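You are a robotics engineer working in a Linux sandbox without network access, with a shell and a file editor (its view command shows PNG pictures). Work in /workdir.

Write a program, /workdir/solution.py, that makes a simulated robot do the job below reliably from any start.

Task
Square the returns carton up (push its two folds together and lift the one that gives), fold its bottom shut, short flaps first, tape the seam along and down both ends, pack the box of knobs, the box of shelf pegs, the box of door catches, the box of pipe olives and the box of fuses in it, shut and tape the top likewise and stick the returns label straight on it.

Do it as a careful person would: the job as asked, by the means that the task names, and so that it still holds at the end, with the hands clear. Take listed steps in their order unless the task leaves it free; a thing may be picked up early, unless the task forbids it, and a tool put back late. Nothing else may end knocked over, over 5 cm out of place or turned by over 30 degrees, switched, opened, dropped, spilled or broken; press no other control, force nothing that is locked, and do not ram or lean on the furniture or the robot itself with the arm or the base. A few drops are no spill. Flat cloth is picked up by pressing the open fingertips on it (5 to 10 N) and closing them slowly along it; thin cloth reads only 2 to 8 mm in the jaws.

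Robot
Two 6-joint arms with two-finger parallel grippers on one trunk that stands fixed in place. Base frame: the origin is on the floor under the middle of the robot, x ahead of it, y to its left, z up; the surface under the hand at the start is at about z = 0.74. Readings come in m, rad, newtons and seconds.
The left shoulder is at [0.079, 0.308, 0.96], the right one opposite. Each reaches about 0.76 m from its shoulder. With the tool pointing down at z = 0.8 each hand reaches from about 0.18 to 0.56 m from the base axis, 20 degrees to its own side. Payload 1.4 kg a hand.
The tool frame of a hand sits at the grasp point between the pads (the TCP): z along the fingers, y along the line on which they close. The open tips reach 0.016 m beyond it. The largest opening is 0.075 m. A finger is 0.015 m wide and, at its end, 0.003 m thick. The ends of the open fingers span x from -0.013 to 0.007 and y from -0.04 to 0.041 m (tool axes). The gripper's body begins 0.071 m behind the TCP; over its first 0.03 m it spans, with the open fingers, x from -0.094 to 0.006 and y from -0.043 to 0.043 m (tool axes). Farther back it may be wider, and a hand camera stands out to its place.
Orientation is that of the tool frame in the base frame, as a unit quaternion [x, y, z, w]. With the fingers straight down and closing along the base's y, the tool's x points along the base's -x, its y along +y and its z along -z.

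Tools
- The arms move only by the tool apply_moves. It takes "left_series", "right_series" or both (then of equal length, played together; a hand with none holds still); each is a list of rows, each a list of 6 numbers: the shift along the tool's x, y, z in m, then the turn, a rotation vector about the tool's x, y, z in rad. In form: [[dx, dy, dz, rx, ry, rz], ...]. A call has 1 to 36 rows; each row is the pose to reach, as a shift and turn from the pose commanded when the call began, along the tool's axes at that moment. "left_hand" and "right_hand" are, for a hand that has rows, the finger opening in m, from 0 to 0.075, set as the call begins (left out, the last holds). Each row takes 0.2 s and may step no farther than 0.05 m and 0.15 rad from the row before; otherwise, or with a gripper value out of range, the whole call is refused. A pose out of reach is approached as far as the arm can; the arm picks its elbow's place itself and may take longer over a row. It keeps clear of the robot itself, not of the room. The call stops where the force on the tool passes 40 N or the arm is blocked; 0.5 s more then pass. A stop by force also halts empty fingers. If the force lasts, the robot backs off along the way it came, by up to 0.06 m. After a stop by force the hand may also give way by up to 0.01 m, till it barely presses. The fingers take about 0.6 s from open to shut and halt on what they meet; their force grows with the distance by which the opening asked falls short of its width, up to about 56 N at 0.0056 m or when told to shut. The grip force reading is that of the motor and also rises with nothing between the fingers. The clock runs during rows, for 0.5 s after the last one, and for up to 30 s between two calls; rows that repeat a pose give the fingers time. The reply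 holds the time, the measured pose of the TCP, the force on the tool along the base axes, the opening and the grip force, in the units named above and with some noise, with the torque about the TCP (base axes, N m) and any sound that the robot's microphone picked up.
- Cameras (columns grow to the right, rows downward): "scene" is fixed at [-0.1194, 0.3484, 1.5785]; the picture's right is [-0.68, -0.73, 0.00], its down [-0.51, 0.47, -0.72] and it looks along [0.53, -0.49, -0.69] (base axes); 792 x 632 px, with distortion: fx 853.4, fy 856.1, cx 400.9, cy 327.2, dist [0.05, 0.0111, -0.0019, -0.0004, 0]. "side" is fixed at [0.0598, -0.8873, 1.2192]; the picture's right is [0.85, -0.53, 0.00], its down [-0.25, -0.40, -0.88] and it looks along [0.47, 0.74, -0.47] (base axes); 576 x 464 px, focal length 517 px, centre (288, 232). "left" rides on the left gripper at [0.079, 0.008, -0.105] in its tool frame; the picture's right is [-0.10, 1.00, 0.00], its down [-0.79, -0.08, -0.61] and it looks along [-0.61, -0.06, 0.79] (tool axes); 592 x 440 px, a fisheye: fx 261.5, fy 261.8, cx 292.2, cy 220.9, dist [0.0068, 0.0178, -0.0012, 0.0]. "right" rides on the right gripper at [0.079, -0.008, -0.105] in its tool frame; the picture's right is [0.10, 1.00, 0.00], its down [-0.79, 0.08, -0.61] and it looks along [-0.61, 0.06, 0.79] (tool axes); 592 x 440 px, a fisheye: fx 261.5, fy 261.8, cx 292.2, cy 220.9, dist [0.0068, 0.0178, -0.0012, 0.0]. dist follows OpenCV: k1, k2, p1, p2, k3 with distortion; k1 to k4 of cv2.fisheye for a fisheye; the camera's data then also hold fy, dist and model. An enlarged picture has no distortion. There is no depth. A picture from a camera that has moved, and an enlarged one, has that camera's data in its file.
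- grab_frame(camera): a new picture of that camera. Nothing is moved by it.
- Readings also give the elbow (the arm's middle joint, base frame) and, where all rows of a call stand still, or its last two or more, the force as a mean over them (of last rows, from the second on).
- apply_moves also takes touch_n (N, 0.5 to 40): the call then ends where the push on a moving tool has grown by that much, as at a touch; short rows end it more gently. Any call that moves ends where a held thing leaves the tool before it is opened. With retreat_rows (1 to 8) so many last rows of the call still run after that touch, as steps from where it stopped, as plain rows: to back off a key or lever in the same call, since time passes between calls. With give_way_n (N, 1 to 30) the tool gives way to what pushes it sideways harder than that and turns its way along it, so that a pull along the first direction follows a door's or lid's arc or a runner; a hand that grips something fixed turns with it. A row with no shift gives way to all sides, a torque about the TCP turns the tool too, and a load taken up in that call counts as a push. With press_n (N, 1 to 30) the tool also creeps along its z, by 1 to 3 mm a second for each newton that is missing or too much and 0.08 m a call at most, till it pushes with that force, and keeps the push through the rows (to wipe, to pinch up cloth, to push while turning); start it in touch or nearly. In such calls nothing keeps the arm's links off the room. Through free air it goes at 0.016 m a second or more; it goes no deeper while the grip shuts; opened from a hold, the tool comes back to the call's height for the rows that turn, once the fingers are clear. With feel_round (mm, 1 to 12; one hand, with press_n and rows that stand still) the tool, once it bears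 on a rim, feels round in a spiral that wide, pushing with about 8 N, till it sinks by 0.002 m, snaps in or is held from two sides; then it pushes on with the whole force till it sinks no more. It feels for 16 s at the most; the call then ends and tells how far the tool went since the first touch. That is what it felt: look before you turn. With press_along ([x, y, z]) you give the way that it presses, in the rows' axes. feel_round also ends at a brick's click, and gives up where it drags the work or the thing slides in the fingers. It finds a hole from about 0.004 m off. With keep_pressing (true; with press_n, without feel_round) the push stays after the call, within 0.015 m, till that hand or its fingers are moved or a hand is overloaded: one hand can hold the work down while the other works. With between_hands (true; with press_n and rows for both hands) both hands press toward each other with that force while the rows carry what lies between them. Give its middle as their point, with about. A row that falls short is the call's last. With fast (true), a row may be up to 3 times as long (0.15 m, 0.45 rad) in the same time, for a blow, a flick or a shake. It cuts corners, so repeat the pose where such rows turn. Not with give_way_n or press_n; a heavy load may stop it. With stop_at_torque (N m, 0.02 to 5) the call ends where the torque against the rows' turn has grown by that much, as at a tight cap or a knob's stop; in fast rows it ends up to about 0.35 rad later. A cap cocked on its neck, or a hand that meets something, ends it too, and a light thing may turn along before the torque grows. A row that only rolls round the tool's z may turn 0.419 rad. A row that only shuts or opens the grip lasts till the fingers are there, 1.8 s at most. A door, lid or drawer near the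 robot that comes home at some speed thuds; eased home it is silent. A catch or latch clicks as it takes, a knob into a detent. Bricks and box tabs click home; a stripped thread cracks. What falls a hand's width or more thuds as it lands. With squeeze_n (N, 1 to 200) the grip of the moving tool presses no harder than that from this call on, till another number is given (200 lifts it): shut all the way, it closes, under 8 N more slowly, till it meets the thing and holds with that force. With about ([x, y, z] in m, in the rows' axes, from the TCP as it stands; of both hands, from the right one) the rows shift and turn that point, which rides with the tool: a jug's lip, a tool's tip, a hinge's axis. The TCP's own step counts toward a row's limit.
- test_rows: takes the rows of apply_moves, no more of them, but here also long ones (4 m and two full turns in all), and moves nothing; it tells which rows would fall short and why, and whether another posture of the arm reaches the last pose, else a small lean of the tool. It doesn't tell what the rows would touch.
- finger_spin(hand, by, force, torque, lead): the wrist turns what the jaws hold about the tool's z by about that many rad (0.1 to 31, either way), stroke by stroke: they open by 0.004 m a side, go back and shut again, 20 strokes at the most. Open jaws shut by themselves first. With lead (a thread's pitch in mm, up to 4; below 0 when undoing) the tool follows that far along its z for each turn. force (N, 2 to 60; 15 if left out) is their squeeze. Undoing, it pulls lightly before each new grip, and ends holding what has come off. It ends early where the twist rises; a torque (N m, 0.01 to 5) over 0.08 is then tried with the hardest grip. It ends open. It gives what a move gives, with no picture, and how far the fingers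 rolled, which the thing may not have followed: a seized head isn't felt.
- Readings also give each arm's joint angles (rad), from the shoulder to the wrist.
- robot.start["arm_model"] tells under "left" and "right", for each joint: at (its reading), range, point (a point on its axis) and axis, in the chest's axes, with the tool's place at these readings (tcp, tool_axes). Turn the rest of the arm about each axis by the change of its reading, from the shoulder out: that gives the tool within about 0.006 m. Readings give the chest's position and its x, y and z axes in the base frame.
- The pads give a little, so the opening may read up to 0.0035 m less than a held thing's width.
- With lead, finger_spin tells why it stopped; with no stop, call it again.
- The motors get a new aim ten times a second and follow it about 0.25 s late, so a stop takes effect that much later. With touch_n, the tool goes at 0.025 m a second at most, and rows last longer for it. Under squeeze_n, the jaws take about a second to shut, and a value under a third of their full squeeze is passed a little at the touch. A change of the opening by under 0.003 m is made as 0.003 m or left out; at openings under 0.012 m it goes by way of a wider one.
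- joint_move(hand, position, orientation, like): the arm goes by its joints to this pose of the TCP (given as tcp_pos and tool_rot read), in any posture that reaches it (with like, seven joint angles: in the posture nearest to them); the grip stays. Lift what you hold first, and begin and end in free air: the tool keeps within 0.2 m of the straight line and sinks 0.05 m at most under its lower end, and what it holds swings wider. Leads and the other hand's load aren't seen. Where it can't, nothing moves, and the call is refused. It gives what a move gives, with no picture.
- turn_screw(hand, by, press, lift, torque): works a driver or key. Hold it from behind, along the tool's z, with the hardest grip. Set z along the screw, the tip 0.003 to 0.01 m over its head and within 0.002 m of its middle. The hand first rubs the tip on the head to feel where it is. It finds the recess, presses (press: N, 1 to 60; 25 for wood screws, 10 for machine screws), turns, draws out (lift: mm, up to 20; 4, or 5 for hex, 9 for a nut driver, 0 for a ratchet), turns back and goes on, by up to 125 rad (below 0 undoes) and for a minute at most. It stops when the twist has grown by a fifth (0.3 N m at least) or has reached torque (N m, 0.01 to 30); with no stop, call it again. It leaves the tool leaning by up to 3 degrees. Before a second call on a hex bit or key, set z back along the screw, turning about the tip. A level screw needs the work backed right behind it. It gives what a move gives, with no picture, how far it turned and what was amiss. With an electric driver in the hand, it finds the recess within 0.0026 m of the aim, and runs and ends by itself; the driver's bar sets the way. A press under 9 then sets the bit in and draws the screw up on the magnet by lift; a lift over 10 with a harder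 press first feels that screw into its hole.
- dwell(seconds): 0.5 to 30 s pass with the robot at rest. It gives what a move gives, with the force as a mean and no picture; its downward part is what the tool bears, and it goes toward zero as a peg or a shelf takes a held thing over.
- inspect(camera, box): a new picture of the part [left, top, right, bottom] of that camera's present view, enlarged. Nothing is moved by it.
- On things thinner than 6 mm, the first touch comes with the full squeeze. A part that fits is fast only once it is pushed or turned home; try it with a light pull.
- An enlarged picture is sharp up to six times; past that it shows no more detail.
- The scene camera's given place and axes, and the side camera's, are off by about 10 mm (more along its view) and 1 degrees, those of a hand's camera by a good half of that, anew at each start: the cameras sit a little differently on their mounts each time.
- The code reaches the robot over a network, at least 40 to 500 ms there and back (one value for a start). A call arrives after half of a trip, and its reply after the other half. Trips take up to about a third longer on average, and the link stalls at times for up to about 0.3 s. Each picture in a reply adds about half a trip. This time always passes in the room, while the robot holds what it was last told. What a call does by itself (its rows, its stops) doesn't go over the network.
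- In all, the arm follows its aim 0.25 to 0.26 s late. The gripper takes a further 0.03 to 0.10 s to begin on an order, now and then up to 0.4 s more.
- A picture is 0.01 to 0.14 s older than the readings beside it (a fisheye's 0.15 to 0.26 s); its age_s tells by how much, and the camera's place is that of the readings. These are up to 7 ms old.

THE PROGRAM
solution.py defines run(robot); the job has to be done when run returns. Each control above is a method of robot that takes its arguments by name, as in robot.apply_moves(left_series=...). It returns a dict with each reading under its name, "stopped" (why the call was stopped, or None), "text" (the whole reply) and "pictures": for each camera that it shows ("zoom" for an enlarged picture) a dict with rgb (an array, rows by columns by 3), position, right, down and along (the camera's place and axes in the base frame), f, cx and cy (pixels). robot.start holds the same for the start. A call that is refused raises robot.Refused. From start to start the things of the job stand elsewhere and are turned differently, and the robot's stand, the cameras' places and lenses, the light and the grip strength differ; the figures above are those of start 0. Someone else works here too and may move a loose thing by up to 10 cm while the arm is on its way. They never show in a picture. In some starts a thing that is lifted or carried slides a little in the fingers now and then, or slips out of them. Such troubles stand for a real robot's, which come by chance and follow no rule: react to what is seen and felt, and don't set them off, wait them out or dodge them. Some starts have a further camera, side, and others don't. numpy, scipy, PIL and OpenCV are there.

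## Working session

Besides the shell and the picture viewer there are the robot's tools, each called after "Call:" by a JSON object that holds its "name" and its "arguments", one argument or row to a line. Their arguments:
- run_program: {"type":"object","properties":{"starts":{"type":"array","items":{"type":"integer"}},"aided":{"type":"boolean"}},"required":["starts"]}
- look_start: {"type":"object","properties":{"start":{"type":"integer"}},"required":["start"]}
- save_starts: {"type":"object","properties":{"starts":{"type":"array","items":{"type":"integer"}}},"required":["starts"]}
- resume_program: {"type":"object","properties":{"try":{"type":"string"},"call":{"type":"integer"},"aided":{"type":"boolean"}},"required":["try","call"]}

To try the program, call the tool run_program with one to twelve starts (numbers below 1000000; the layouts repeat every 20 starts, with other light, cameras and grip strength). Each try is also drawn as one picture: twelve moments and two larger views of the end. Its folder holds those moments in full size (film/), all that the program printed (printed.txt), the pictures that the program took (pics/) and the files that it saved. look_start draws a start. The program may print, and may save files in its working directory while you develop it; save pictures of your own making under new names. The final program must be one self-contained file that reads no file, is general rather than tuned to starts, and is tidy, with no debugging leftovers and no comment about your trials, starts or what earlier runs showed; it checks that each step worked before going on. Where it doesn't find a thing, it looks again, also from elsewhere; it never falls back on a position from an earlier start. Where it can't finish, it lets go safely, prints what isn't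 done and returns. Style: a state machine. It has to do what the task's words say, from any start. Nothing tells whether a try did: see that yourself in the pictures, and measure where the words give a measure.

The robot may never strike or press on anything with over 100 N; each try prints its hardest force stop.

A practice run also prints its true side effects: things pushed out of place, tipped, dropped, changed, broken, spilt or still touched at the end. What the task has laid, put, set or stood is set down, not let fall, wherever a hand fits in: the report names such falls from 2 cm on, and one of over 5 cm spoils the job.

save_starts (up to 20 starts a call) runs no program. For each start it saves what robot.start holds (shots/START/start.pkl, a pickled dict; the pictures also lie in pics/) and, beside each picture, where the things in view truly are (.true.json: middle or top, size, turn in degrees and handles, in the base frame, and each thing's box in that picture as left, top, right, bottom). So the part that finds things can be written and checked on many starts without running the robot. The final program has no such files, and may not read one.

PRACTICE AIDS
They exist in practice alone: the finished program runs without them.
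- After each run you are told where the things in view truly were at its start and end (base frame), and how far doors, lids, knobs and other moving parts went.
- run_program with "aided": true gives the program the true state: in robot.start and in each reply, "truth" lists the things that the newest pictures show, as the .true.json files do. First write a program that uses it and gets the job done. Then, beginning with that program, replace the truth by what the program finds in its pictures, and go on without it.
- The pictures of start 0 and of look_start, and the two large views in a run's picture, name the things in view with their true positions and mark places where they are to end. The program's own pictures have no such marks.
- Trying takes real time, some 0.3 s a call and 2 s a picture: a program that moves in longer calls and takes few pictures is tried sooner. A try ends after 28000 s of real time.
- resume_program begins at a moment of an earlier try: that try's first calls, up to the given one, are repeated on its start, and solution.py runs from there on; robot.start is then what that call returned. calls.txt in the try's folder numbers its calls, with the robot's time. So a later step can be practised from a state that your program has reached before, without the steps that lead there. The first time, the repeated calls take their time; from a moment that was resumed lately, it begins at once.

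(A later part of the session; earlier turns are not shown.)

```bash
cd /workdir && cat src/a_geom.py src/b_motion.py
```

```text
import math
import pickle, re  # DEV

import cv2
import numpy as np
from scipy import ndimage, optimize
from scipy.spatial.transform import Rotation

# ----------------------------------------------------------------------------
# Geometry. A pose is a 4x4 matrix in the base frame.
# ----------------------------------------------------------------------------
X, Y, Z = np.eye(3)
rad = math.radians
deg = math.degrees


def vec(*a):
    return np.array(a, float)


def unit(v):
    v = np.asarray(v, float)
    return v / (np.linalg.norm(v, axis=-1, keepdims=True) + 1e-12)


def norm(v):
    return float(np.linalg.norm(v))


def wrap(a):
    return (a + math.pi) % (2 * math.pi) - math.pi


def rot(axis, angle=1.0):
    """Rotation matrix of the rotation vector axis * angle."""
    return cv2.Rodrigues(np.asarray(axis, float) * angle)[0]


def rotvec(R):
    return Rotation.from_matrix(R).as_rotvec()


def pose(p=(0, 0, 0), R=None):
    T = np.eye(4)
    T[:3, 3] = p
    if R is not None:
        T[:3, :3] = R
    return T


def inv(T):
    return pose(-T[:3, :3].T @ T[:3, 3], T[:3, :3].T)


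def at(T, p):
    """Points given in the frame T, in T's parent frame."""
    return np.asarray(p, float) @ T[:3, :3].T + T[:3, 3]


def shifted(T, d):
    return pose(T[:3, 3] + d, T[:3, :3])


def nudged(T, by):
    """A pose shifted by three numbers and turned about its origin by three more, all along the base's axes."""
    return pose(T[:3, 3] + by[:3], rot(by[3:6]) @ T[:3, :3])


def turned(T, point, axis, angle):
    R = rot(axis, angle)
    return pose(point + R @ (T[:3, 3] - point), R @ T[:3, :3])


def between(A, B, s):
    turn = rotvec(A[:3, :3].T @ B[:3, :3])
    return pose(A[:3, 3] + s * (B[:3, 3] - A[:3, 3]), A[:3, :3] @ rot(turn, s))


def gap(A, B):
    """Distance and angle between two poses."""
    c = (np.sum(A[:3, :3] * B[:3, :3]) - 1) / 2
    return norm(A[:3, 3] - B[:3, 3]), math.acos(min(1.0, max(-1.0, c)))


def axes(z, x=None, y=None):
    """Tool axes with the fingers along z and x (or y) as near as can be to the one given."""
    z = unit(z)
    if x is None:
        x = np.cross(y, z)
    y = unit(np.cross(z, x))
    return np.column_stack([np.cross(y, z), y, z])


def heading(yaw):
    return vec(math.cos(yaw), math.sin(yaw), 0)


def aimed(yaw, lean, roll=0.0):
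    """Tool axes that point down, lean out toward yaw and are rolled about the fingers."""
    return rot(Z, yaw) @ rot(Y, math.pi - lean) @ rot(Z, roll)


def yaw_of(v):
    return math.atan2(v[1], v[0])


# ----------------------------------------------------------------------------
# The arms' kinematics. Joints: yaw, shoulder, elbow, wrist pitch, wrist yaw, roll,
# counted alike for both arms.
# ----------------------------------------------------------------------------
HANDS = ("left", "right")
SIDE = {"left": -1.0, "right": 1.0}
OTHER = {"left": "right", "right": "left"}
SHOULDER = {"left": vec(0.06, 0.3, 0.96), "right": vec(0.06, -0.3, 0.96)}
SHOULDER_OUT, UPPER_ARM, FOREARM, FOREARM_BEND, WRIST_LINK = 0.02, 0.264, 0.2522, 0.2401, 0.074
WRIST_TO_TCP = vec(0.044, 0, 0.1663)
JOINT_LOW = vec(-2.58, -1.535, 0.30, -1.535, -1.535, -2.059)
JOINT_HIGH = vec(2.58, 2.059, 3.054, 1.535, 1.535, 2.059)
STIFFNESS = vec(80, 80, 80, 10, 10, 10)


def joints_of(hand, angles):
    s = SIDE[hand]
    return vec(s * angles[0], angles[1], angles[3], angles[4], s * (angles[5] - math.pi / 2), s * angles[6])


def skeleton(hand, q):
    """Shoulder, elbow, wrist pitch joint and wrist centre, and the tool's pose."""
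    out = heading(q[0])

    def link(a):
        return out * math.sin(a) + Z * math.cos(a)

    shoulder = SHOULDER[hand] + SHOULDER_OUT * out
    elbow = shoulder + UPPER_ARM * link(q[1])
    wrist = elbow + FOREARM * link(q[1] + q[2] - FOREARM_BEND)
    pitch = q[1] + q[2] + q[3]
    centre = wrist + WRIST_LINK * link(pitch)
    R = rot(Z, q[0]) @ rot(Y, pitch) @ rot(X, q[4]) @ rot(Z, q[5])
    return np.array([shoulder, elbow, wrist, centre]), pose(centre + R @ WRIST_TO_TCP, R)


def forward(hand, q):
    return skeleton(hand, q)[1]


def jacobian(hand, q, point=(0, 0, 0)):
    """Shift (rows 0-2) and turn (rows 3-5) of a point of the tool for each joint."""
    (shoulder, elbow, wrist, centre), T = skeleton(hand, q)
    across = heading(q[0] + math.pi / 2)
    turns = np.array([Z, across, across, across, T[:3, :3] @ rot(Z, -q[5])[:, 0], T[:3, 2]])
    arms = at(T, point) - np.array([SHOULDER[hand], shoulder, elbow, wrist, centre, centre])
    return np.vstack([np.cross(turns, arms).T, turns.T])


def inverse(hand, T):
    """Elbow-up joint angles for a tool pose, and how far (rad) they stay from their limits."""
    R = T[:3, :3]
    c = T[:3, 3] - R @ WRIST_TO_TCP - SHOULDER[hand]
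    yaw = math.atan2(c[1], c[0])
    cy, sy = math.cos(yaw), math.sin(yaw)
    out, across = cy * R[0] + sy * R[1], cy * R[1] - sy * R[0]
    pitch = math.atan2(out[2], R[2, 2])
    if pitch < -0.5:
        pitch += 2 * math.pi
    side = math.asin(min(1.0, max(-1.0, -across[2])))
    roll = math.atan2(across[0], across[1])
    r = math.hypot(c[0], c[1]) - SHOULDER_OUT - WRIST_LINK * math.sin(pitch)
    h = c[2] - WRIST_LINK * math.cos(pitch)
    cos_bend = (r * r + h * h - UPPER_ARM ** 2 - FOREARM ** 2) / (2 * UPPER_ARM * FOREARM)
    bend = math.acos(min(1.0, max(-1.0, cos_bend)))
    upper = math.atan2(r, h) - math.atan2(FOREARM * math.sin(bend), UPPER_ARM + FOREARM * math.cos(bend))
    q = vec(yaw, upper, bend + FOREARM_BEND, pitch - upper - bend - FOREARM_BEND, side, roll)
    margin = min((q - JOINT_LOW).min(), (JOINT_HIGH - q).min())
    return q, float(margin - 2 * max(0.0, cos_bend - 1))


def reach(hand, poses):
    """The least joint margin over some poses; below zero one of them is out of reach."""
    return min(inverse(hand, T)[1] for T in poses)


# ----------------------------------------------------------------------------
# Moving the arms.
# ----------------------------------------------------------------------------
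OPEN = 0.075
ROW_TIME = 0.2


def note(*a):  # DEV
    with open("trace.txt", "a") as f:  # DEV
        print(*a, file=f)  # DEV


class Trouble(Exception):
    """A step did not work."""


class Arms:
    """Turns poses in the base frame into rows, and keeps the newest readings."""

    def __init__(self, robot):
        self.robot = robot
        self.now, self.joints, self.force, self.width = {}, {}, {}, {}
        self.read(robot.start)
        self.aim = dict(self.now)
        self.room = Room()
        self.held = {hand: NO_BALLS for hand in HANDS}
        self.load = {hand: (0.0, vec(0, 0, 0)) for hand in HANDS}
        self.stopped = None

    def read(self, reply):
        self.reply = reply
        self.time = reply["time_s"]
        for hand in HANDS:
            R = Rotation.from_quat(reply[hand + "_tool_rot"]).as_matrix()
            self.now[hand] = pose(reply[hand + "_tcp_pos"], R)
            self.joints[hand] = joints_of(hand, reply[hand + "_joint angles"])
            self.force[hand] = np.array(reply.get(hand + "_mean force", reply[hand + "_force"]))
            self.width[hand] = reply[hand + "_gripper_width"]

    def move(self, paths, speed=0.2, turn=0.7, grip=None, hold=0, **options):
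        """Takes each hand of paths through its poses, all in step. False if the move was stopped."""
        paths = {h: [p] if isinstance(p, np.ndarray) else list(p) for h, p in paths.items()}
        grip = dict(grip or {})
        for hand in grip:
            paths.setdefault(hand, [self.aim[hand]])
        count = max(len(p) for p in paths.values())
        paths = {h: [self.aim[h]] + p + p[-1:] * (count - len(p)) for h, p in paths.items()}
        step, swing = min(speed * ROW_TIME, 0.048), min(turn * ROW_TIME, 0.145)
        lengths = [max(max(d / step, a / swing) for d, a in (gap(p[i], p[i + 1]) for p in paths.values()))
                   for i in range(count)]
        marks = np.concatenate([[0], np.cumsum(lengths)])
        corners = [i + 1 for i in range(count) if lengths[i] > 1 or i == count - 1 or lengths[i + 1] > 1]
        rows, begin = [], 0.0
        for end in marks[corners]:
            n = math.ceil(end - begin - 1e-6)
            for mark in np.linspace(begin, end, n + 1)[1:]:
                i = min(count - 1, max(0, int(np.searchsorted(marks, mark)) - 1))
                s = (mark - marks[i]) / max(lengths[i], 1e-9)
                rows.append({h: between(p[i], p[i + 1], min(s, 1.0)) for h, p in paths.items()})
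            begin = end
        last = {h: p[-1] for h, p in paths.items()}
        rows += [last] * max(hold, 0 if rows else 1)
        while rows:
            n = 1
            while n < min(36, len(rows)) and all(gap(self.aim[h], T)[1] < 2.6 for h, T in rows[n].items()):
                n += 1
            if not self.play(rows[:n], grip, options):
                return False
            rows, grip = rows[n:], {}
        return True

    def play(self, rows, grip, options):
        call = dict(options)
        for hand in rows[0]:
            steps = [inv(self.aim[hand]) @ row[hand] for row in rows]
            call[hand + "_series"] = [[round(float(v), 6) for v in (*S[:3, 3], *rotvec(S[:3, :3]))] for S in steps]
        for hand, width in grip.items():
            call[hand + "_hand"] = float(width)
        reply = self.robot.apply_moves(**call)
        self.read(reply)
        self.stopped = reply["stopped"]
        for hand, T in rows[-1].items():
            short = any(key.startswith(hand + " hand") for key in reply)
            self.aim[hand] = self.now[hand] if self.stopped or short or "press_n" in options else T
        self.trace(rows, reply)  # DEV
        return not self.stopped

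    def trace(self, rows, reply):  # DEV
        s = f"[{self.calls()}] t={self.time:.1f}"  # DEV
        for h, T in rows[-1].items():  # DEV
            e = (self.now[h][:3, 3] - T[:3, 3]) * 1000  # DEV
            a = np.degrees(rotvec(self.now[h][:3, :3] @ T[:3, :3].T))  # DEV
            s += f" {h[0]} p={self.now[h][:3, 3].round(3)} e={e.round(0)} a={a.round(1)} F={self.force[h].round(0)} w={self.width[h] * 1000:.1f}"  # DEV
        s += "".join(f" | {k}: {v}" for k, v in reply.items() if v and not k.startswith(("left_", "right_", "chest", "text", "time_s", "pictures", "truth", "stops so", "stopped in")) and "joints allow" not in k)  # DEV
        s = re.sub(r"stopped in row (\d+) \((\w+) hand\): (.{25})[^|]*", r"row \1 \3", s)  # DEV
        note("   ", s[:330])  # DEV
        with open("log.pkl", "ab") as f:  # DEV
            pickle.dump(dict(n=self.calls(), rows=rows, aim=dict(self.aim), reply={k: v for k, v in reply.items() if k != "pictures"}), f)  # DEV

    def calls(self):  # DEV
        return getattr(self.robot, "_n", 1) - 1 + getattr(self, "base", 0)  # DEV

    def loaded(self, hand, T, push=(0, 0, 0), point=(0, 0, 0), twist=(0, 0, 0)):
        """The pose to command so that the soft joints hold the tool at T while it pushes on the room."""
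        q = inverse(hand, T)[0]
        weight, middle = self.load[hand]
        torques = jacobian(hand, q, point).T @ np.concatenate([push, twist]) + jacobian(hand, q, middle)[2] * weight
        return forward(hand, q + torques / STIFFNESS)

    def swing(self, targets, **options):
        """Goes to poses by way of the joints' straight line, which keeps within their limits."""
        paths = {}
        for hand, T in targets.items():
            q0, q1 = inverse(hand, self.aim[hand])[0], inverse(hand, T)[0]
            paths[hand] = [forward(hand, q0 + (q1 - q0) * s) for s in np.linspace(0, 1, 41)[1:-1]] + [T]
        return self.move(paths, **options)

    def clearance(self, hand, Q, width=None, other=True, **exempt):
        """The least gap of each of some postures, with the other arm as it stands or in the pose given."""
        partner = OTHER[hand]
        if other is not None:
            q = self.joints[partner] if other is True else inverse(partner, other)[0]
            other = balls_of(partner, q, self.width[partner], self.held[partner])
        width = self.width[hand] if width is None else width
        return self.room.clearance(hand, Q, width, self.held[hand], other, **exempt)

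    def rate(self, hand, poses, **how):
        """How well the arm can take these poses: about its least gap, in m, or below zero."""
        found = [inverse(hand, T) for T in poses]
        spare = min(margin for _, margin in found)
        if spare < 0.03:
            return spare - 1
        gaps = self.clearance(hand, np.array([q for q, _ in found]), **how)
        return min(gaps.min(), 0.1 * spare)

    def travel(self, hand, T, width=None, margin=0.025, speed=0.24):
        """Goes to a pose through free air, round whatever is in the way."""
        widest = max(self.width[hand], width or 0)
        start, goal = inverse(hand, self.aim[hand])[0], inverse(hand, T)[0]
        for margin in (margin, margin / 2):
            way = route(start, goal, lambda Q: self.clearance(hand, Q, widest), margin)
            if way:
                break
        else:
            raise Trouble(f"the {hand} arm finds no free way")
        path = [self.loaded(hand, forward(hand, q)) for a, b in zip(way, way[1:]) for q in joint_line(a, b)[1:]]
        if not self.move({hand: path or T}, speed=speed, grip=None if width is None else {hand: width}):
            raise Trouble(f"the {hand} arm met something on its way")

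    def settle(self, targets, within=0.002, tries=2):
        """Takes up what the joints' friction has left of the way to some poses."""
        for _ in range(tries):
            off = {h: T for h, T in targets.items() if max(np.multiply(gap(self.now[h], T), (1, 0.1))) > within}
            if not off:
                return
            paths = {}
            for hand, T in off.items():
                left = np.clip(inverse(hand, T)[0] - inverse(hand, self.now[hand])[0], -0.08, 0.08)
                q = np.clip(inverse(hand, self.aim[hand])[0] + left, JOINT_LOW, JOINT_HIGH)
                paths[hand] = forward(hand, q)
            self.move(paths, speed=0.06, hold=1)

    def resync(self, hand):
        """Makes the commanded pose a known one again, after a move that was cut short."""
        T = self.aim[hand]
        self.read(self.robot.joint_move(hand=hand, position=T[:3, 3].tolist(),
                                        orientation=Rotation.from_matrix(T[:3, :3]).as_quat().tolist(),
                                        like=self.reply[hand + "_joint angles"]))
        self.trace([{hand: T}], self.reply)  # DEV

    def grip(self, hand, width, rows=1, **options):
        return self.move({hand: self.aim[hand]}, grip={hand: width}, hold=rows, **options)

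    def picture(self, camera, box=None):
        if box is None:
            reply = self.robot.grab_frame(camera=camera)
        else:
            reply = self.robot.inspect(camera=camera, box=[int(round(v)) for v in box])
        self.truth = {t["name"]: t for t in reply.get("truth", [])}  # DEV
        return next(iter(reply["pictures"].values()))
```

```bash
cd /workdir && cat src/c_room.py src/d_gun.py src/e_carton.py src/f_sight.py src/dev.py; cat go.sh see.sh
```

```text
# ----------------------------------------------------------------------------
# Keeping clear. The arms are chains of balls, the things in the room are blocks.
# ----------------------------------------------------------------------------
TABLE = 0.74
TIP = vec(0, 0, 0.016)
HAND_BALLS = np.array([(-0.044, 0, -0.166, 0.036), (-0.044, 0, -0.128, 0.034), (-0.044, 0, -0.092, 0.036),
                       (0.085, 0, -0.115, 0.022), (0.05, 0, -0.11, 0.011), (0.02, 0, -0.105, 0.011)]
                      + [(x, y, -0.083, 0.02) for x in (-0.076, -0.012) for y in (-0.026, 0.026)])
FINGER_BALLS = np.repeat([(-0.052, 0.01, -0.056, 0.018), (-0.032, 0.008, -0.036, 0.014), (-0.01, 0.01, -0.052, 0.016),
                          (-0.008, 0.007, -0.026, 0.012), (-0.006, 0.004, -0.006, 0.009), (-0.003, 0.002, 0.009, 0.007)],
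                         2, axis=0)
FORE, BODY, FINGERS, TIPS = slice(6, 11), slice(13, 23), slice(23, 35), slice(29, 35)
NO_BALLS = np.zeros((0, 4))


def block(T, *size):
    """A block round the origin of T."""
    return T, vec(*size) / 2


def balls_of(hand, Q, width, held=NO_BALLS):
    """Middles and radii of the balls of an arm, and of what it holds, for rows of joint angles."""
    Q = np.atleast_2d(Q)
    out = np.column_stack([np.cos(Q[:, 0]), np.sin(Q[:, 0]), 0 * Q[:, 0]])
    across = np.cross(Z, out)

    def link(a):
        return out * np.sin(a)[:, None] + Z * np.cos(a)[:, None]

    pitch = Q[:, 1:4].sum(1)
    shoulder = SHOULDER[hand] + SHOULDER_OUT * out
    elbow = shoulder + UPPER_ARM * link(Q[:, 1])
    wrist = elbow + FOREARM * link(Q[:, 1] + Q[:, 2] - FOREARM_BEND)
    centre = wrist + WRIST_LINK * link(pitch)
    under = link(pitch + math.pi / 2)
    c5, s5, c6, s6 = (f(Q[:, i])[:, None] for i in (4, 5) for f in (np.cos, np.sin))
    z, side = c5 * link(pitch) - s5 * across, s5 * link(pitch) + c5 * across
    R = np.stack([c6 * under + s6 * side, c6 * side - s6 * under, z], 1)
    fingers = FINGER_BALLS + (0, width / 2, 0, 0)
    fingers[1::2, 1] *= -1
    tool = np.vstack([HAND_BALLS, fingers, held])
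    arm = [shoulder + (elbow - shoulder) * s for s in np.linspace(0, 1, 6)]
    arm += [elbow + (wrist - elbow) * s for s in np.linspace(0.2, 1, 5)]
    arm += [centre - 0.062 * under, (wrist + centre) / 2 - 0.03 * under]
    middles = np.concatenate([np.stack(arm, 1), centre[:, None] + (tool[:, :3] + WRIST_TO_TCP) @ R], 1)
    return middles, np.concatenate([[0.042] * 6, [0.038] * 5, [0.036] * 2, tool[:, 3]])


def off_blocks(P, blocks):
    """Distance from points to the nearest of some blocks, below zero inside."""
    least = np.full(P.shape[:-1], np.inf)
    for T, half in blocks:
        d = np.abs((P - T[:3, 3]) @ T[:3, :3]) - half
        least = np.minimum(least, np.linalg.norm(np.maximum(d, 0), axis=-1) + np.minimum(d.max(-1), 0))
    return least


def off_balls(P, radii, middles, sizes):
    """For each posture, the least gap between two sets of balls."""
    d = np.linalg.norm(P[:, :, None] - middles[:, None], axis=-1) - radii[:, None] - sizes
    return d.min((1, 2))


class Room:
    """What is known to stand in the way."""

    def __init__(self):
        self.things = {"robot": [block(pose((0.03, 0, 0.6)), 0.265, 0.92, 0.6), block(pose((-0.05, 0, 1.2)), 0.1, 0.1, 1)],
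                       "table": [block(pose((0.7, 0, TABLE - 0.1)), 1.2, 3, 0.2)]}

    def blocks(self, but=()):
        return [b for name, blocks in self.things.items() if name not in but for b in blocks]

    def clearance(self, hand, Q, width, held=NO_BALLS, other=None, touching=(), gripping=()):
        """The least gap of each posture. The fingertips and what they hold may meet the things named in
        touching, the whole fingers those named in gripping."""
        P, radii = balls_of(hand, Q, width, held)
        first = FORE.start - 3
        least = (off_blocks(P[:, first:], self.blocks((*touching, *gripping))) - radii[first:]).min(1)
        for names, part in ((touching, slice(first, TIPS.start)), (gripping, slice(first, FINGERS.start))):
            met = [b for name in names for b in self.things.get(name, [])]
            least = np.minimum(least, (off_blocks(P[:, part], met) - radii[part]).min(1))
        least = np.minimum(least, off_balls(P[:, BODY.start:], radii[BODY.start:], P[:, :4], radii[:4]))
        if len(held):
            ends = slice(FINGERS.stop, None)
            least = np.minimum(least, off_balls(P[:, ends], radii[ends], P[:, :FORE.stop], radii[:FORE.stop]))
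        if other is not None:
            least = np.minimum(least, off_balls(P, radii, *other))
        return least


def joint_line(a, b, step=0.04):
    return np.linspace(a, b, 2 + int(np.abs(b - a).max() / step))


def route(start, goal, clearance, margin):
    """Corners of a way through joint space that keeps the margin, but for near its two ends; or None."""
    ends = np.array([start, goal])
    at_ends = np.minimum(clearance(ends) - 0.002, margin)
    weight = vec(1, 1, 0.8, 0.5, 0.4, 0.25)

    def length(a, b):
        return np.linalg.norm((a - b) * weight, axis=-1)

    def free(a, b):
        Q = joint_line(a, b)
        need = np.minimum(margin, (at_ends + 0.06 * length(Q[:, None], ends)).min(1))
        return bool((clearance(Q) >= need).all())

    if free(start, goal):
        return [start, goal]
    rng = np.random.default_rng(0)
    trees = [([start], [-1]), ([goal], [-1])]

    def branch(tree, i):
        return [] if i < 0 else branch(tree, tree[1][i]) + [tree[0][i]]

    for turn in range(1500):
        grown, other = trees[turn % 2], trees[1 - turn % 2]
        wish = ends[rng.integers(2)] + rng.normal(size=6) * rng.choice([0.15, 0.4, 0.9])
        wish = np.clip(wish, JOINT_LOW + 0.08, JOINT_HIGH - (0.08, 0.08, 0.08, 0.08, 0.2, 0.08))
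        i = int(np.argmin(length(np.array(grown[0]), wish)))
        new = grown[0][i] + (wish - grown[0][i]) * min(1.0, 0.4 / length(wish, grown[0][i]))
        if not free(grown[0][i], new):
            continue
        grown[0].append(new)
        grown[1].append(i)
        j = int(np.argmin(length(np.array(other[0]), new)))
        if free(new, other[0][j]):
            way = branch(grown, len(grown[0]) - 1) + branch(other, j)[::-1]
            way = way if turn % 2 == 0 else way[::-1]
            for _ in range(40):
                if len(way) < 3:
                    break
                i, j = np.sort(rng.choice(len(way) - 1, 2, replace=False))
                a, b = (way[k] + (way[k + 1] - way[k]) * rng.choice([0, rng.random(), 1]) for k in (i, j))
                if free(a, b):
                    way = way[:i + 1] + [a, b] + way[j + 1:]
                    way = [q for k, q in enumerate(way) if k == 0 or length(q, way[k - 1]) > 1e-9]
            return way
    return None


# ----------------------------------------------------------------------------
# The tape gun. Its frame: origin in the roller's middle, x from the handle to the roller,
# y toward the roll, z up when it lies on its side plate.
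# ----------------------------------------------------------------------------
GUN_HEIGHT = 0.029
ROLLER = 0.012
HANDLE_Y = 0.0335


def gun_at_work(p, way, tilt):
    """The gun with its roller at p and its handle leading along way, raised by tilt."""
    x = -(way * math.cos(tilt) + Z * math.sin(tilt))
    y = Z * math.cos(tilt) - way * math.sin(tilt)
    return pose(p, np.column_stack([x, y, np.cross(x, y)]))


def handle_grip(along, lean, side=1):
    """The tool in the gun's frame, leaning toward the roller, its camera on the roller's side or (-1) not."""
    return pose((along, HANDLE_Y, 0), axes(vec(math.sin(lean), 0, -math.cos(lean)), x=side * X))


GUN_BALLS = np.array([(0, 0, z, 0.013) for z in (-0.016, 0.016)] + [(-0.035, 0.015, 0, 0.026)]
                     + [(-0.106 + 0.027 * math.cos(a), 0.059 + 0.027 * math.sin(a), 0, 0.031) for a in np.arange(6) * math.pi / 3]
                     + [(x, HANDLE_Y, 0, 0.018) for x in (-0.18, -0.215, -0.25, -0.282)])


# ----------------------------------------------------------------------------
# The carton. Its frame: origin in the middle between its walls, x along the long walls, z along the tube.
# Sides 0 to 3 face +x, +y, -x and -y. Ends are 1 (toward +z) and -1. A flap's angle is 0 when it
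# stands straight, a right angle when it is shut.
# ----------------------------------------------------------------------------
LENGTH, WIDTH, BOARD = 0.24, 0.17, 0.0036
HINGE = (0.047, 0.0505)
FLAP, SLIT = 0.0862, 0.003
SHORT, LONG = (0, 2), (1, 3)
SHUT = math.pi / 2


class Carton:
    def __init__(self, T, corner=SHUT, flaps=None):
        self.T = T
        self.corner = corner
        self.flaps = dict(flaps or {(end, side): 0.0 for end in (1, -1) for side in range(4)})

    def placed(self, T):
        return Carton(T, self.corner, self.flaps)

    def folded(self, sides, angle, end=1):
        return Carton(self.T, self.corner, {**self.flaps, **{(end, side): angle for side in sides}})

    def moved(self, by):
        """The carton shifted and turned by six numbers, then sheared by one and its flaps folded by eight."""
        flaps = {key: angle + more for (key, angle), more in zip(self.flaps.items(), by[7:])}
        return Carton(nudged(self.T, by), self.corner + by[6], flaps)

    def wall(self, side):
        """A wall's pose: origin in its middle, x along it, y inward, z along the tube."""
        across = heading(self.corner)
        along = (across, -X, -across, X)[side]
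        inward = vec(-along[1], along[0], 0)
        middle = (X * LENGTH, across * WIDTH, -X * LENGTH, -across * WIDTH)[side] / 2
        return self.T @ pose(middle - inward * BOARD / 2, np.array([along, inward, Z]).T)

    def flap(self, end, side, angle=None, wall=None):
        """A flap's pose: origin in the middle of its hinge, x along that, y out of its inner face, z to its edge."""
        angle = self.flaps[end, side] if angle is None else angle
        c, s = math.cos(angle), math.sin(angle)
        hinge = [[end, 0, 0, 0], [0, c, s, 0], [0, -end * s, end * c, end * HINGE[side % 2]], [0, 0, 0, 1]]
        return (self.wall(side) if wall is None else wall) @ hinge

    def blocks(self):
        """Each side's wall and its two flaps."""
        out = []
        for side in range(4):
            span, wall = (WIDTH, LENGTH)[side % 2], self.wall(side)
            out.append(block(wall, span, BOARD, 2 * HINGE[side % 2]))
            for end in (1, -1):
                T = self.flap(end, side, wall=wall)
                out.append(block(shifted(T, T[:3, 2] * FLAP / 2), span - 2 * SLIT, BOARD, FLAP))
        return out

    def seamless(self):
        """For each block, those of its faces (-x, +x, -y, +y, -z, +z) at which the board runs on with no edge."""
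        out = np.zeros((12, 6), bool)
        out[::3, 4:] = True
        for side in range(4):
            bend = self.corner if side % 2 == 0 else math.pi - self.corner
            out[3 * side, :2] = bend < 0.4, math.pi - bend < 0.4
            for i, end in ((1, 1), (2, -1)):
                out[3 * side + i, 4] = abs(self.flaps[end, side]) < 0.4
        return out


# ----------------------------------------------------------------------------
# Pictures, and the outlines of things in them.
# ----------------------------------------------------------------------------
TONES = np.array([[1 / 3, 1, 0.5], [1 / 3, -1, 0.5], [1 / 3, 0, -1]], np.float32)
EDGES = [(a, b, sa, sb) for a, b in ((0, 1), (1, 2), (0, 2)) for sa in (-1, 1) for sb in (-1, 1)]


class View:
    """A picture and its camera. Its tones are brightness, redness and yellowness, as logarithms."""

    def __init__(self, picture, camera):
        self.camera = camera
        self.rgb = picture["rgb"]
        R = np.column_stack([picture[key] for key in ("right", "down", "along")])
        self.T = self.given = pose(picture["position"], Rotation.from_matrix(R).as_matrix())
        self.f = vec(picture["f"], picture.get("fy", picture["f"]))
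        self.centre = vec(picture["cx"], picture["cy"])
        self.fisheye = picture.get("model") == "fisheye"
        self.dist = np.array(picture.get("dist", np.zeros(5)), float)
        self.size = vec(*self.rgb.shape[1::-1])
        self.tone = np.log(cv2.GaussianBlur(self.rgb.astype(np.float32), (0, 0), 0.7) + 8) @ TONES
        self.screen = NO_BALLS

    def project(self, P, T=None):
        T = self.T if T is None else T
        x, y, z = np.moveaxis((P - T[:3, 3]) @ T[:3, :3], -1, 0)
        k = self.dist
        if self.fisheye:
            r = np.hypot(x, y) + 1e-12
            t = np.arctan2(r, z)
            s = t * (1 + t * t * (k[0] + t * t * (k[1] + t * t * (k[2] + t * t * k[3])))) / r
            a, b = x * s, y * s
        else:
            a, b = x / np.maximum(z, 1e-3), y / np.maximum(z, 1e-3)
            r2 = np.minimum(a * a + b * b, 1.5)
            s = 1 + r2 * (k[0] + r2 * (k[1] + r2 * k[4]))
            a, b = a * s + 2 * k[2] * a * b + k[3] * (r2 + 2 * a * a), b * s + k[2] * (r2 + 2 * b * b) + 2 * k[3] * a * b
        return np.stack([a, b], -1) * self.f + self.centre

    def inside(self, uv, margin=3):
        ok = (uv > margin).all(-1) & (uv < self.size - 1 - margin).all(-1)
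        if self.fisheye:
            ok &= np.linalg.norm(uv - self.centre, axis=-1) < self.size[0] / 2 - 8 - margin
        return ok

    def read(self, uv, image=None):
        """The tones, or the values of another image, at some places."""
        image = self.tone if image is None else image
        flat = np.ascontiguousarray(uv.reshape(-1, 2), np.float32)
        rows = np.resize(flat, (-(-len(flat) // 1000) or 1, 1000, 2))
        out = cv2.remap(image, rows, None, cv2.INTER_LINEAR, borderMode=cv2.BORDER_REPLICATE)
        return out.reshape(-1, *image.shape[2:])[:len(flat)].reshape(*uv.shape[:-1], *image.shape[2:])

    def hidden(self, P, blocks=(), slack=0.001):
        """Which points lie behind the robot or behind one of some blocks."""
        eye = self.T[:3, 3]
        far = np.linalg.norm(P - eye, axis=1)
        rays = (P - eye) / far[:, None]
        to = self.screen[:, :3] - eye
        along = rays @ to.T
        out = ((along > 0) & (along < far[:, None]) & ((to * to).sum(1) - along ** 2 < self.screen[:, 3] ** 2)).any(1)
        for T, half in blocks:
            start, way = (eye - T[:3, 3]) @ T[:3, :3], rays @ T[:3, :3]
            way[np.abs(way) < 1e-9] = 1e-9
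            a, b = (-half - start) / way, (half - start) / way
            enter, leave = np.minimum(a, b).max(1), np.maximum(a, b).min(1)
            out |= (enter + 2e-4 < leave) & (enter > 0) & (enter < far - slack)
        return out


class Outline:
    """Points on the edges of a thing that a camera sees, with the normals that point off the thing."""

    def __init__(self, view, thing, others=(), spacing=9):
        blocks, seamless = thing.blocks(), thing.seamless()
        eye, part, local, along, inward = view.T[:3, 3], [], [], [], []
        for i, (T, half) in enumerate(blocks):
            seen = (eye - T[:3, 3]) @ T[:3, :3]
            step = max(0.004, spacing * norm(seen) / min(view.f[0], 1000))
            for a, b, sa, sb in EDGES:
                c = 3 - a - b
                n = int(2 * half[c] / step + 0.3)
                if (sa * seen[a] > half[a]) == (sb * seen[b] > half[b]) or half[c] < 0.004 or n < 1 \
                        or seamless[i, 2 * a + (sa > 0)] or seamless[i, 2 * b + (sb > 0)]:
                    continue
                p = np.zeros((n, 3))
                p[:, a], p[:, b], p[:, c] = sa * half[a], sb * half[b], ((np.arange(n) + 0.5) * 2 / n - 1) * half[c]
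                part.append(np.full(n, i))
                local.append(p)
                along.append(np.tile(T[:3, c], (n, 1)))
                inward.append(np.tile(-sa * half[a] * T[:3, a] - sb * half[b] * T[:3, b], (n, 1)))
        self.part, self.local, along, inward = (np.concatenate(v) for v in (part, local, along, inward))
        P = self.points(blocks)
        self.uv = view.project(P)
        tangent = unit(view.project(P + 1e-3 * along) - self.uv)
        self.normal = tangent[:, ::-1] * (1, -1)
        self.normal *= -np.sign(((view.project(P + 1e-3 * unit(inward)) - self.uv) * self.normal).sum(1) + 1e-12)[:, None]
        self.scale = view.f[0] / np.linalg.norm(P - eye, axis=1)
        keep = view.inside(self.uv) & ~view.hidden(P, [*blocks, *others], 0.003)
        for name in ("part", "local", "uv", "normal", "scale"):
            setattr(self, name, getattr(self, name)[keep])

    def points(self, blocks):
        T = np.array([T for T, _ in blocks])[self.part]
        return np.einsum("nij,nj->ni", T[:, :3, :3], self.local) + T[:, :3, 3]

    def steps(self, view, reach, likeness):
        """For each point, the likeliest steps in the picture across its edge: how far off they lie and their weights."""
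        pitch = np.maximum(0.7, 0.0005 * self.scale)
        n = int(np.clip(np.max(reach / pitch), 6, 90)) + 6
        across = np.arange(-n, n + 1) * pitch[:, None]
        line = self.uv[:, None] + across[..., None] * self.normal[:, None]
        tangent = self.normal[:, ::-1] * (1, -1) * pitch[:, None]
        tones = np.mean([view.read(line + k * tangent[:, None]) for k in (-5, -2.5, 0, 2.5, 5)], 0)
        slope = np.linalg.norm(ndimage.gaussian_filter1d(tones, 1.1, axis=1, order=1) * (1, 1.5, 1.5), axis=2)
        low, mid, high = slope[:, 5:-7], slope[:, 6:-6], slope[:, 7:-5]
        place = across[:, 6:-6] + pitch[:, None] * np.clip((high - low) / (2 * (2 * mid - low - high) + 1e-9), -0.5, 0.5)
        beside = ndimage.uniform_filter1d(tones, 4, axis=1)
        weight = (mid > low) & (mid >= high) & view.inside(line[:, 6:-6])
        weight = weight * mid ** 2 / (mid ** 2 + 0.014 ** 2) * likeness(beside[:, 2:-10], beside[:, 10:-2])
        best = np.argsort(-weight, axis=1)[:, :6]
        return np.take_along_axis(place, best, 1), np.take_along_axis(weight, best, 1)


def consensus(J, place, weight, blur, mean, cov, starts):
    """The change that brings most points of an outline onto steps in the picture, from several first guesses.
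    Gives the change, what the picture tells of it as an information matrix, and how well each point is met."""
    values, vectors = np.linalg.eigh(cov)
    root = vectors * np.sqrt(np.maximum(values, 1e-16))
    A, base = J @ root, J @ mean
    n = len(mean)
    z = np.random.default_rng(0).normal(size=(starts, n)) * np.linspace(0.3, 1.5, starts)[:, None]
    z[0] = np.linalg.lstsq(root, -mean, rcond=1e-7)[0]
    spread = np.linalg.norm(A, axis=1) * (0.5 if starts > 1 else 0)
    pairs = (A[:, :, None] * A[:, None, :]).reshape(len(A), -1)
    for width in (1, 0.7, 0.5, 0.35, 0.25, 0.17, 0.1, 0.05, 0, 0, 0, 0):
        sigma = np.hypot(1.3 * blur, width * spread)
        off = (place - (z @ A.T + base)[..., None]) / sigma[:, None]
        met = weight * np.exp(-0.5 * np.minimum(off * off, 50))
        share = met / (met.sum(2, keepdims=True) + 0.08)
        trust = 0.25 * share.sum(2) / sigma ** 2
        aim = (share * place).sum(2) / (share.sum(2) + 1e-9) - base
        z = np.linalg.solve((trust @ pairs).reshape(-1, n, n) + np.eye(n), ((trust * aim) @ A)[..., None])[..., 0]
    k = int(np.argmax(0.25 * np.log(1 + met.max(2) / 0.08).sum(1) - 0.5 * (z * z).sum(1)))
    return mean + root @ z[k], (J.T * trust[k]) @ J, met[k].max(1)


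np.set_printoptions(suppress=True, linewidth=200)
def tell(A, label=''):
    T=A.truth; c=T.get('returns carton',{})
    s=f"== {label} [{A.calls()}] carton {c.get('centre')} yaw {c.get('yaw')} tilt {c.get('tilt')} inside {T.get('returns carton inside',{}).get('top')} |"
    for n,t in T.items():
        if 'now' in t: s+=' '+''.join(w[0] for w in n.split()[2:]).replace('f','f')+f"={t['now']:.0f}"
    note(s)
def snap(A,label='',cam='scene'):
    p=A.picture(cam); tell(A,label); return p
def zoom_at(A,cam,P,size,label=''):
    c=A.robot.start['pictures'].get(cam) or A.picture(cam)
    d=np.asarray(P)-c['position'];z=d@c['along'];u=c['cx']+c['f']*(d@c['right'])/z;v=c['cy']+c['f']*(d@c['down'])/z;r=c['f']*size/z/2
    h,w=c['rgb'].shape[:2]
    p=A.picture(cam,[max(0,u-r*w/h),max(0,v-r),min(w,u+r*w/h),min(h,v+r)]); tell(A,label); return p
def records(run):
    import glob
    out=[]
    with open(sorted(glob.glob(f'/workdir/runs/{run}*/log.pkl'),key=len)[0],'rb') as f:
        while True:
            try: out.append(pickle.load(f))
            except EOFError: return out
def resume(robot,run,call,off=0):
    A=Arms(robot); r=[x for x in records(run) if x['n']-off<=call][-1]; A.aim=r['aim']; A.base=call
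    if robot.__class__.__name__=='Mock': robot.T=dict(A.aim); A.now=dict(A.aim)
    if 'scene' not in robot.start['pictures']:
        import glob
        robot.start['pictures']=pickle.load(open('/workdir/shots/%d/start.pkl'%(int(glob.glob(f'/workdir/runs/{run}*')[0].split('start')[-1].split('_')[0])%20),'rb'))['pictures']
    return A
def tip(p,R): return pose(p-R@TIP,R)
def variant():
    import os
    try: return int(os.getcwd().split('start')[-1].split('_')[0])//20
    except ValueError: return 0
BOXES=['box of knobs','box of shelf pegs','box of door catches','box of pipe olives','box of fuses']
def true_room(A,T):
    for n in BOXES:
        if n in T: A.room.things[n]=[block(pose(T[n]['centre'],rot(Z,rad(T[n]['yaw']))),*T[n]['size'])]
    if 'returns label' in T:
        t=T['returns label'];A.room.things['feeder']=[block(pose(vec(*t['centre'][:2],0.778),rot(Z,rad(t['yaw'])))@pose((0,0.012,0)),0.12,0.15,0.076)]
def start5(A):
    import pickle,json,glob
    T={}
    for f in glob.glob('/workdir/shots/5/pics/*.true.json'):
        for t in json.load(open(f))['things']: T[t['name']]=t
    true_room(A,T)
    A.room.things['card']=[block(pose((0.8,-0.3,0.9)),0.24,0.5,0.32)]
    G0=pose(R=rot(Z,rad(10))); G0[:3,3]=vec(0.36,-0.649,0.769)-at(G0,(-0.235,0.0335,0))
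    A.room.things['gun']=[block(G0@pose((-0.14,0.05,0)),0.31,0.125,0.058)]
    return G0
def best(cands,score):
    s=[score(c) for c in cands];i=int(np.argmax(s));return cands[i],s[i]
def true_carton(A,end=1):
    T=A.truth;c=T['returns carton'];w=T.get('returns carton left wall') or T.get('returns carton right wall')
    a=rad(w['now']) if w else rad(180-T['returns carton back wall']['now']);R=rot(Z,rad(c['yaw']))
    C=Carton(pose(vec(*c['centre'])+R@heading(a)*0.085,R),a);return C
#!/bin/bash
# go.sh exp.py : build and dry-run
cd /workdir; ./mk.sh exp/lib1.py exp/lib2.py exp/lib3.py exp/lib4.py "$@" && python3 mock.py ${ST:-5} | tail -${N:-8}; grep "==" tmp/mock/trace.txt | grep -v "carton \[" | cut -c1-120
#!/bin/bash
# see.sh RUN [npics] [lines] : trace + montage
cd /workdir; date +%H:%M; ./tr.sh $1 ${3:-60} 400 | sed 's/inside.*|//; s/ a=\[[^]]*\]//g; s/ [a-z][bt]f=-*[01]\b//g; s/\[ */[/g; s/  */ /g; s/\. / /g; s/\.\]/]/g' | cut -c1-${W:-150}; ./m.py -r $1 -s ${S:-0.55} -l ${2:-8} -c ${C:-4} >/dev/null
```

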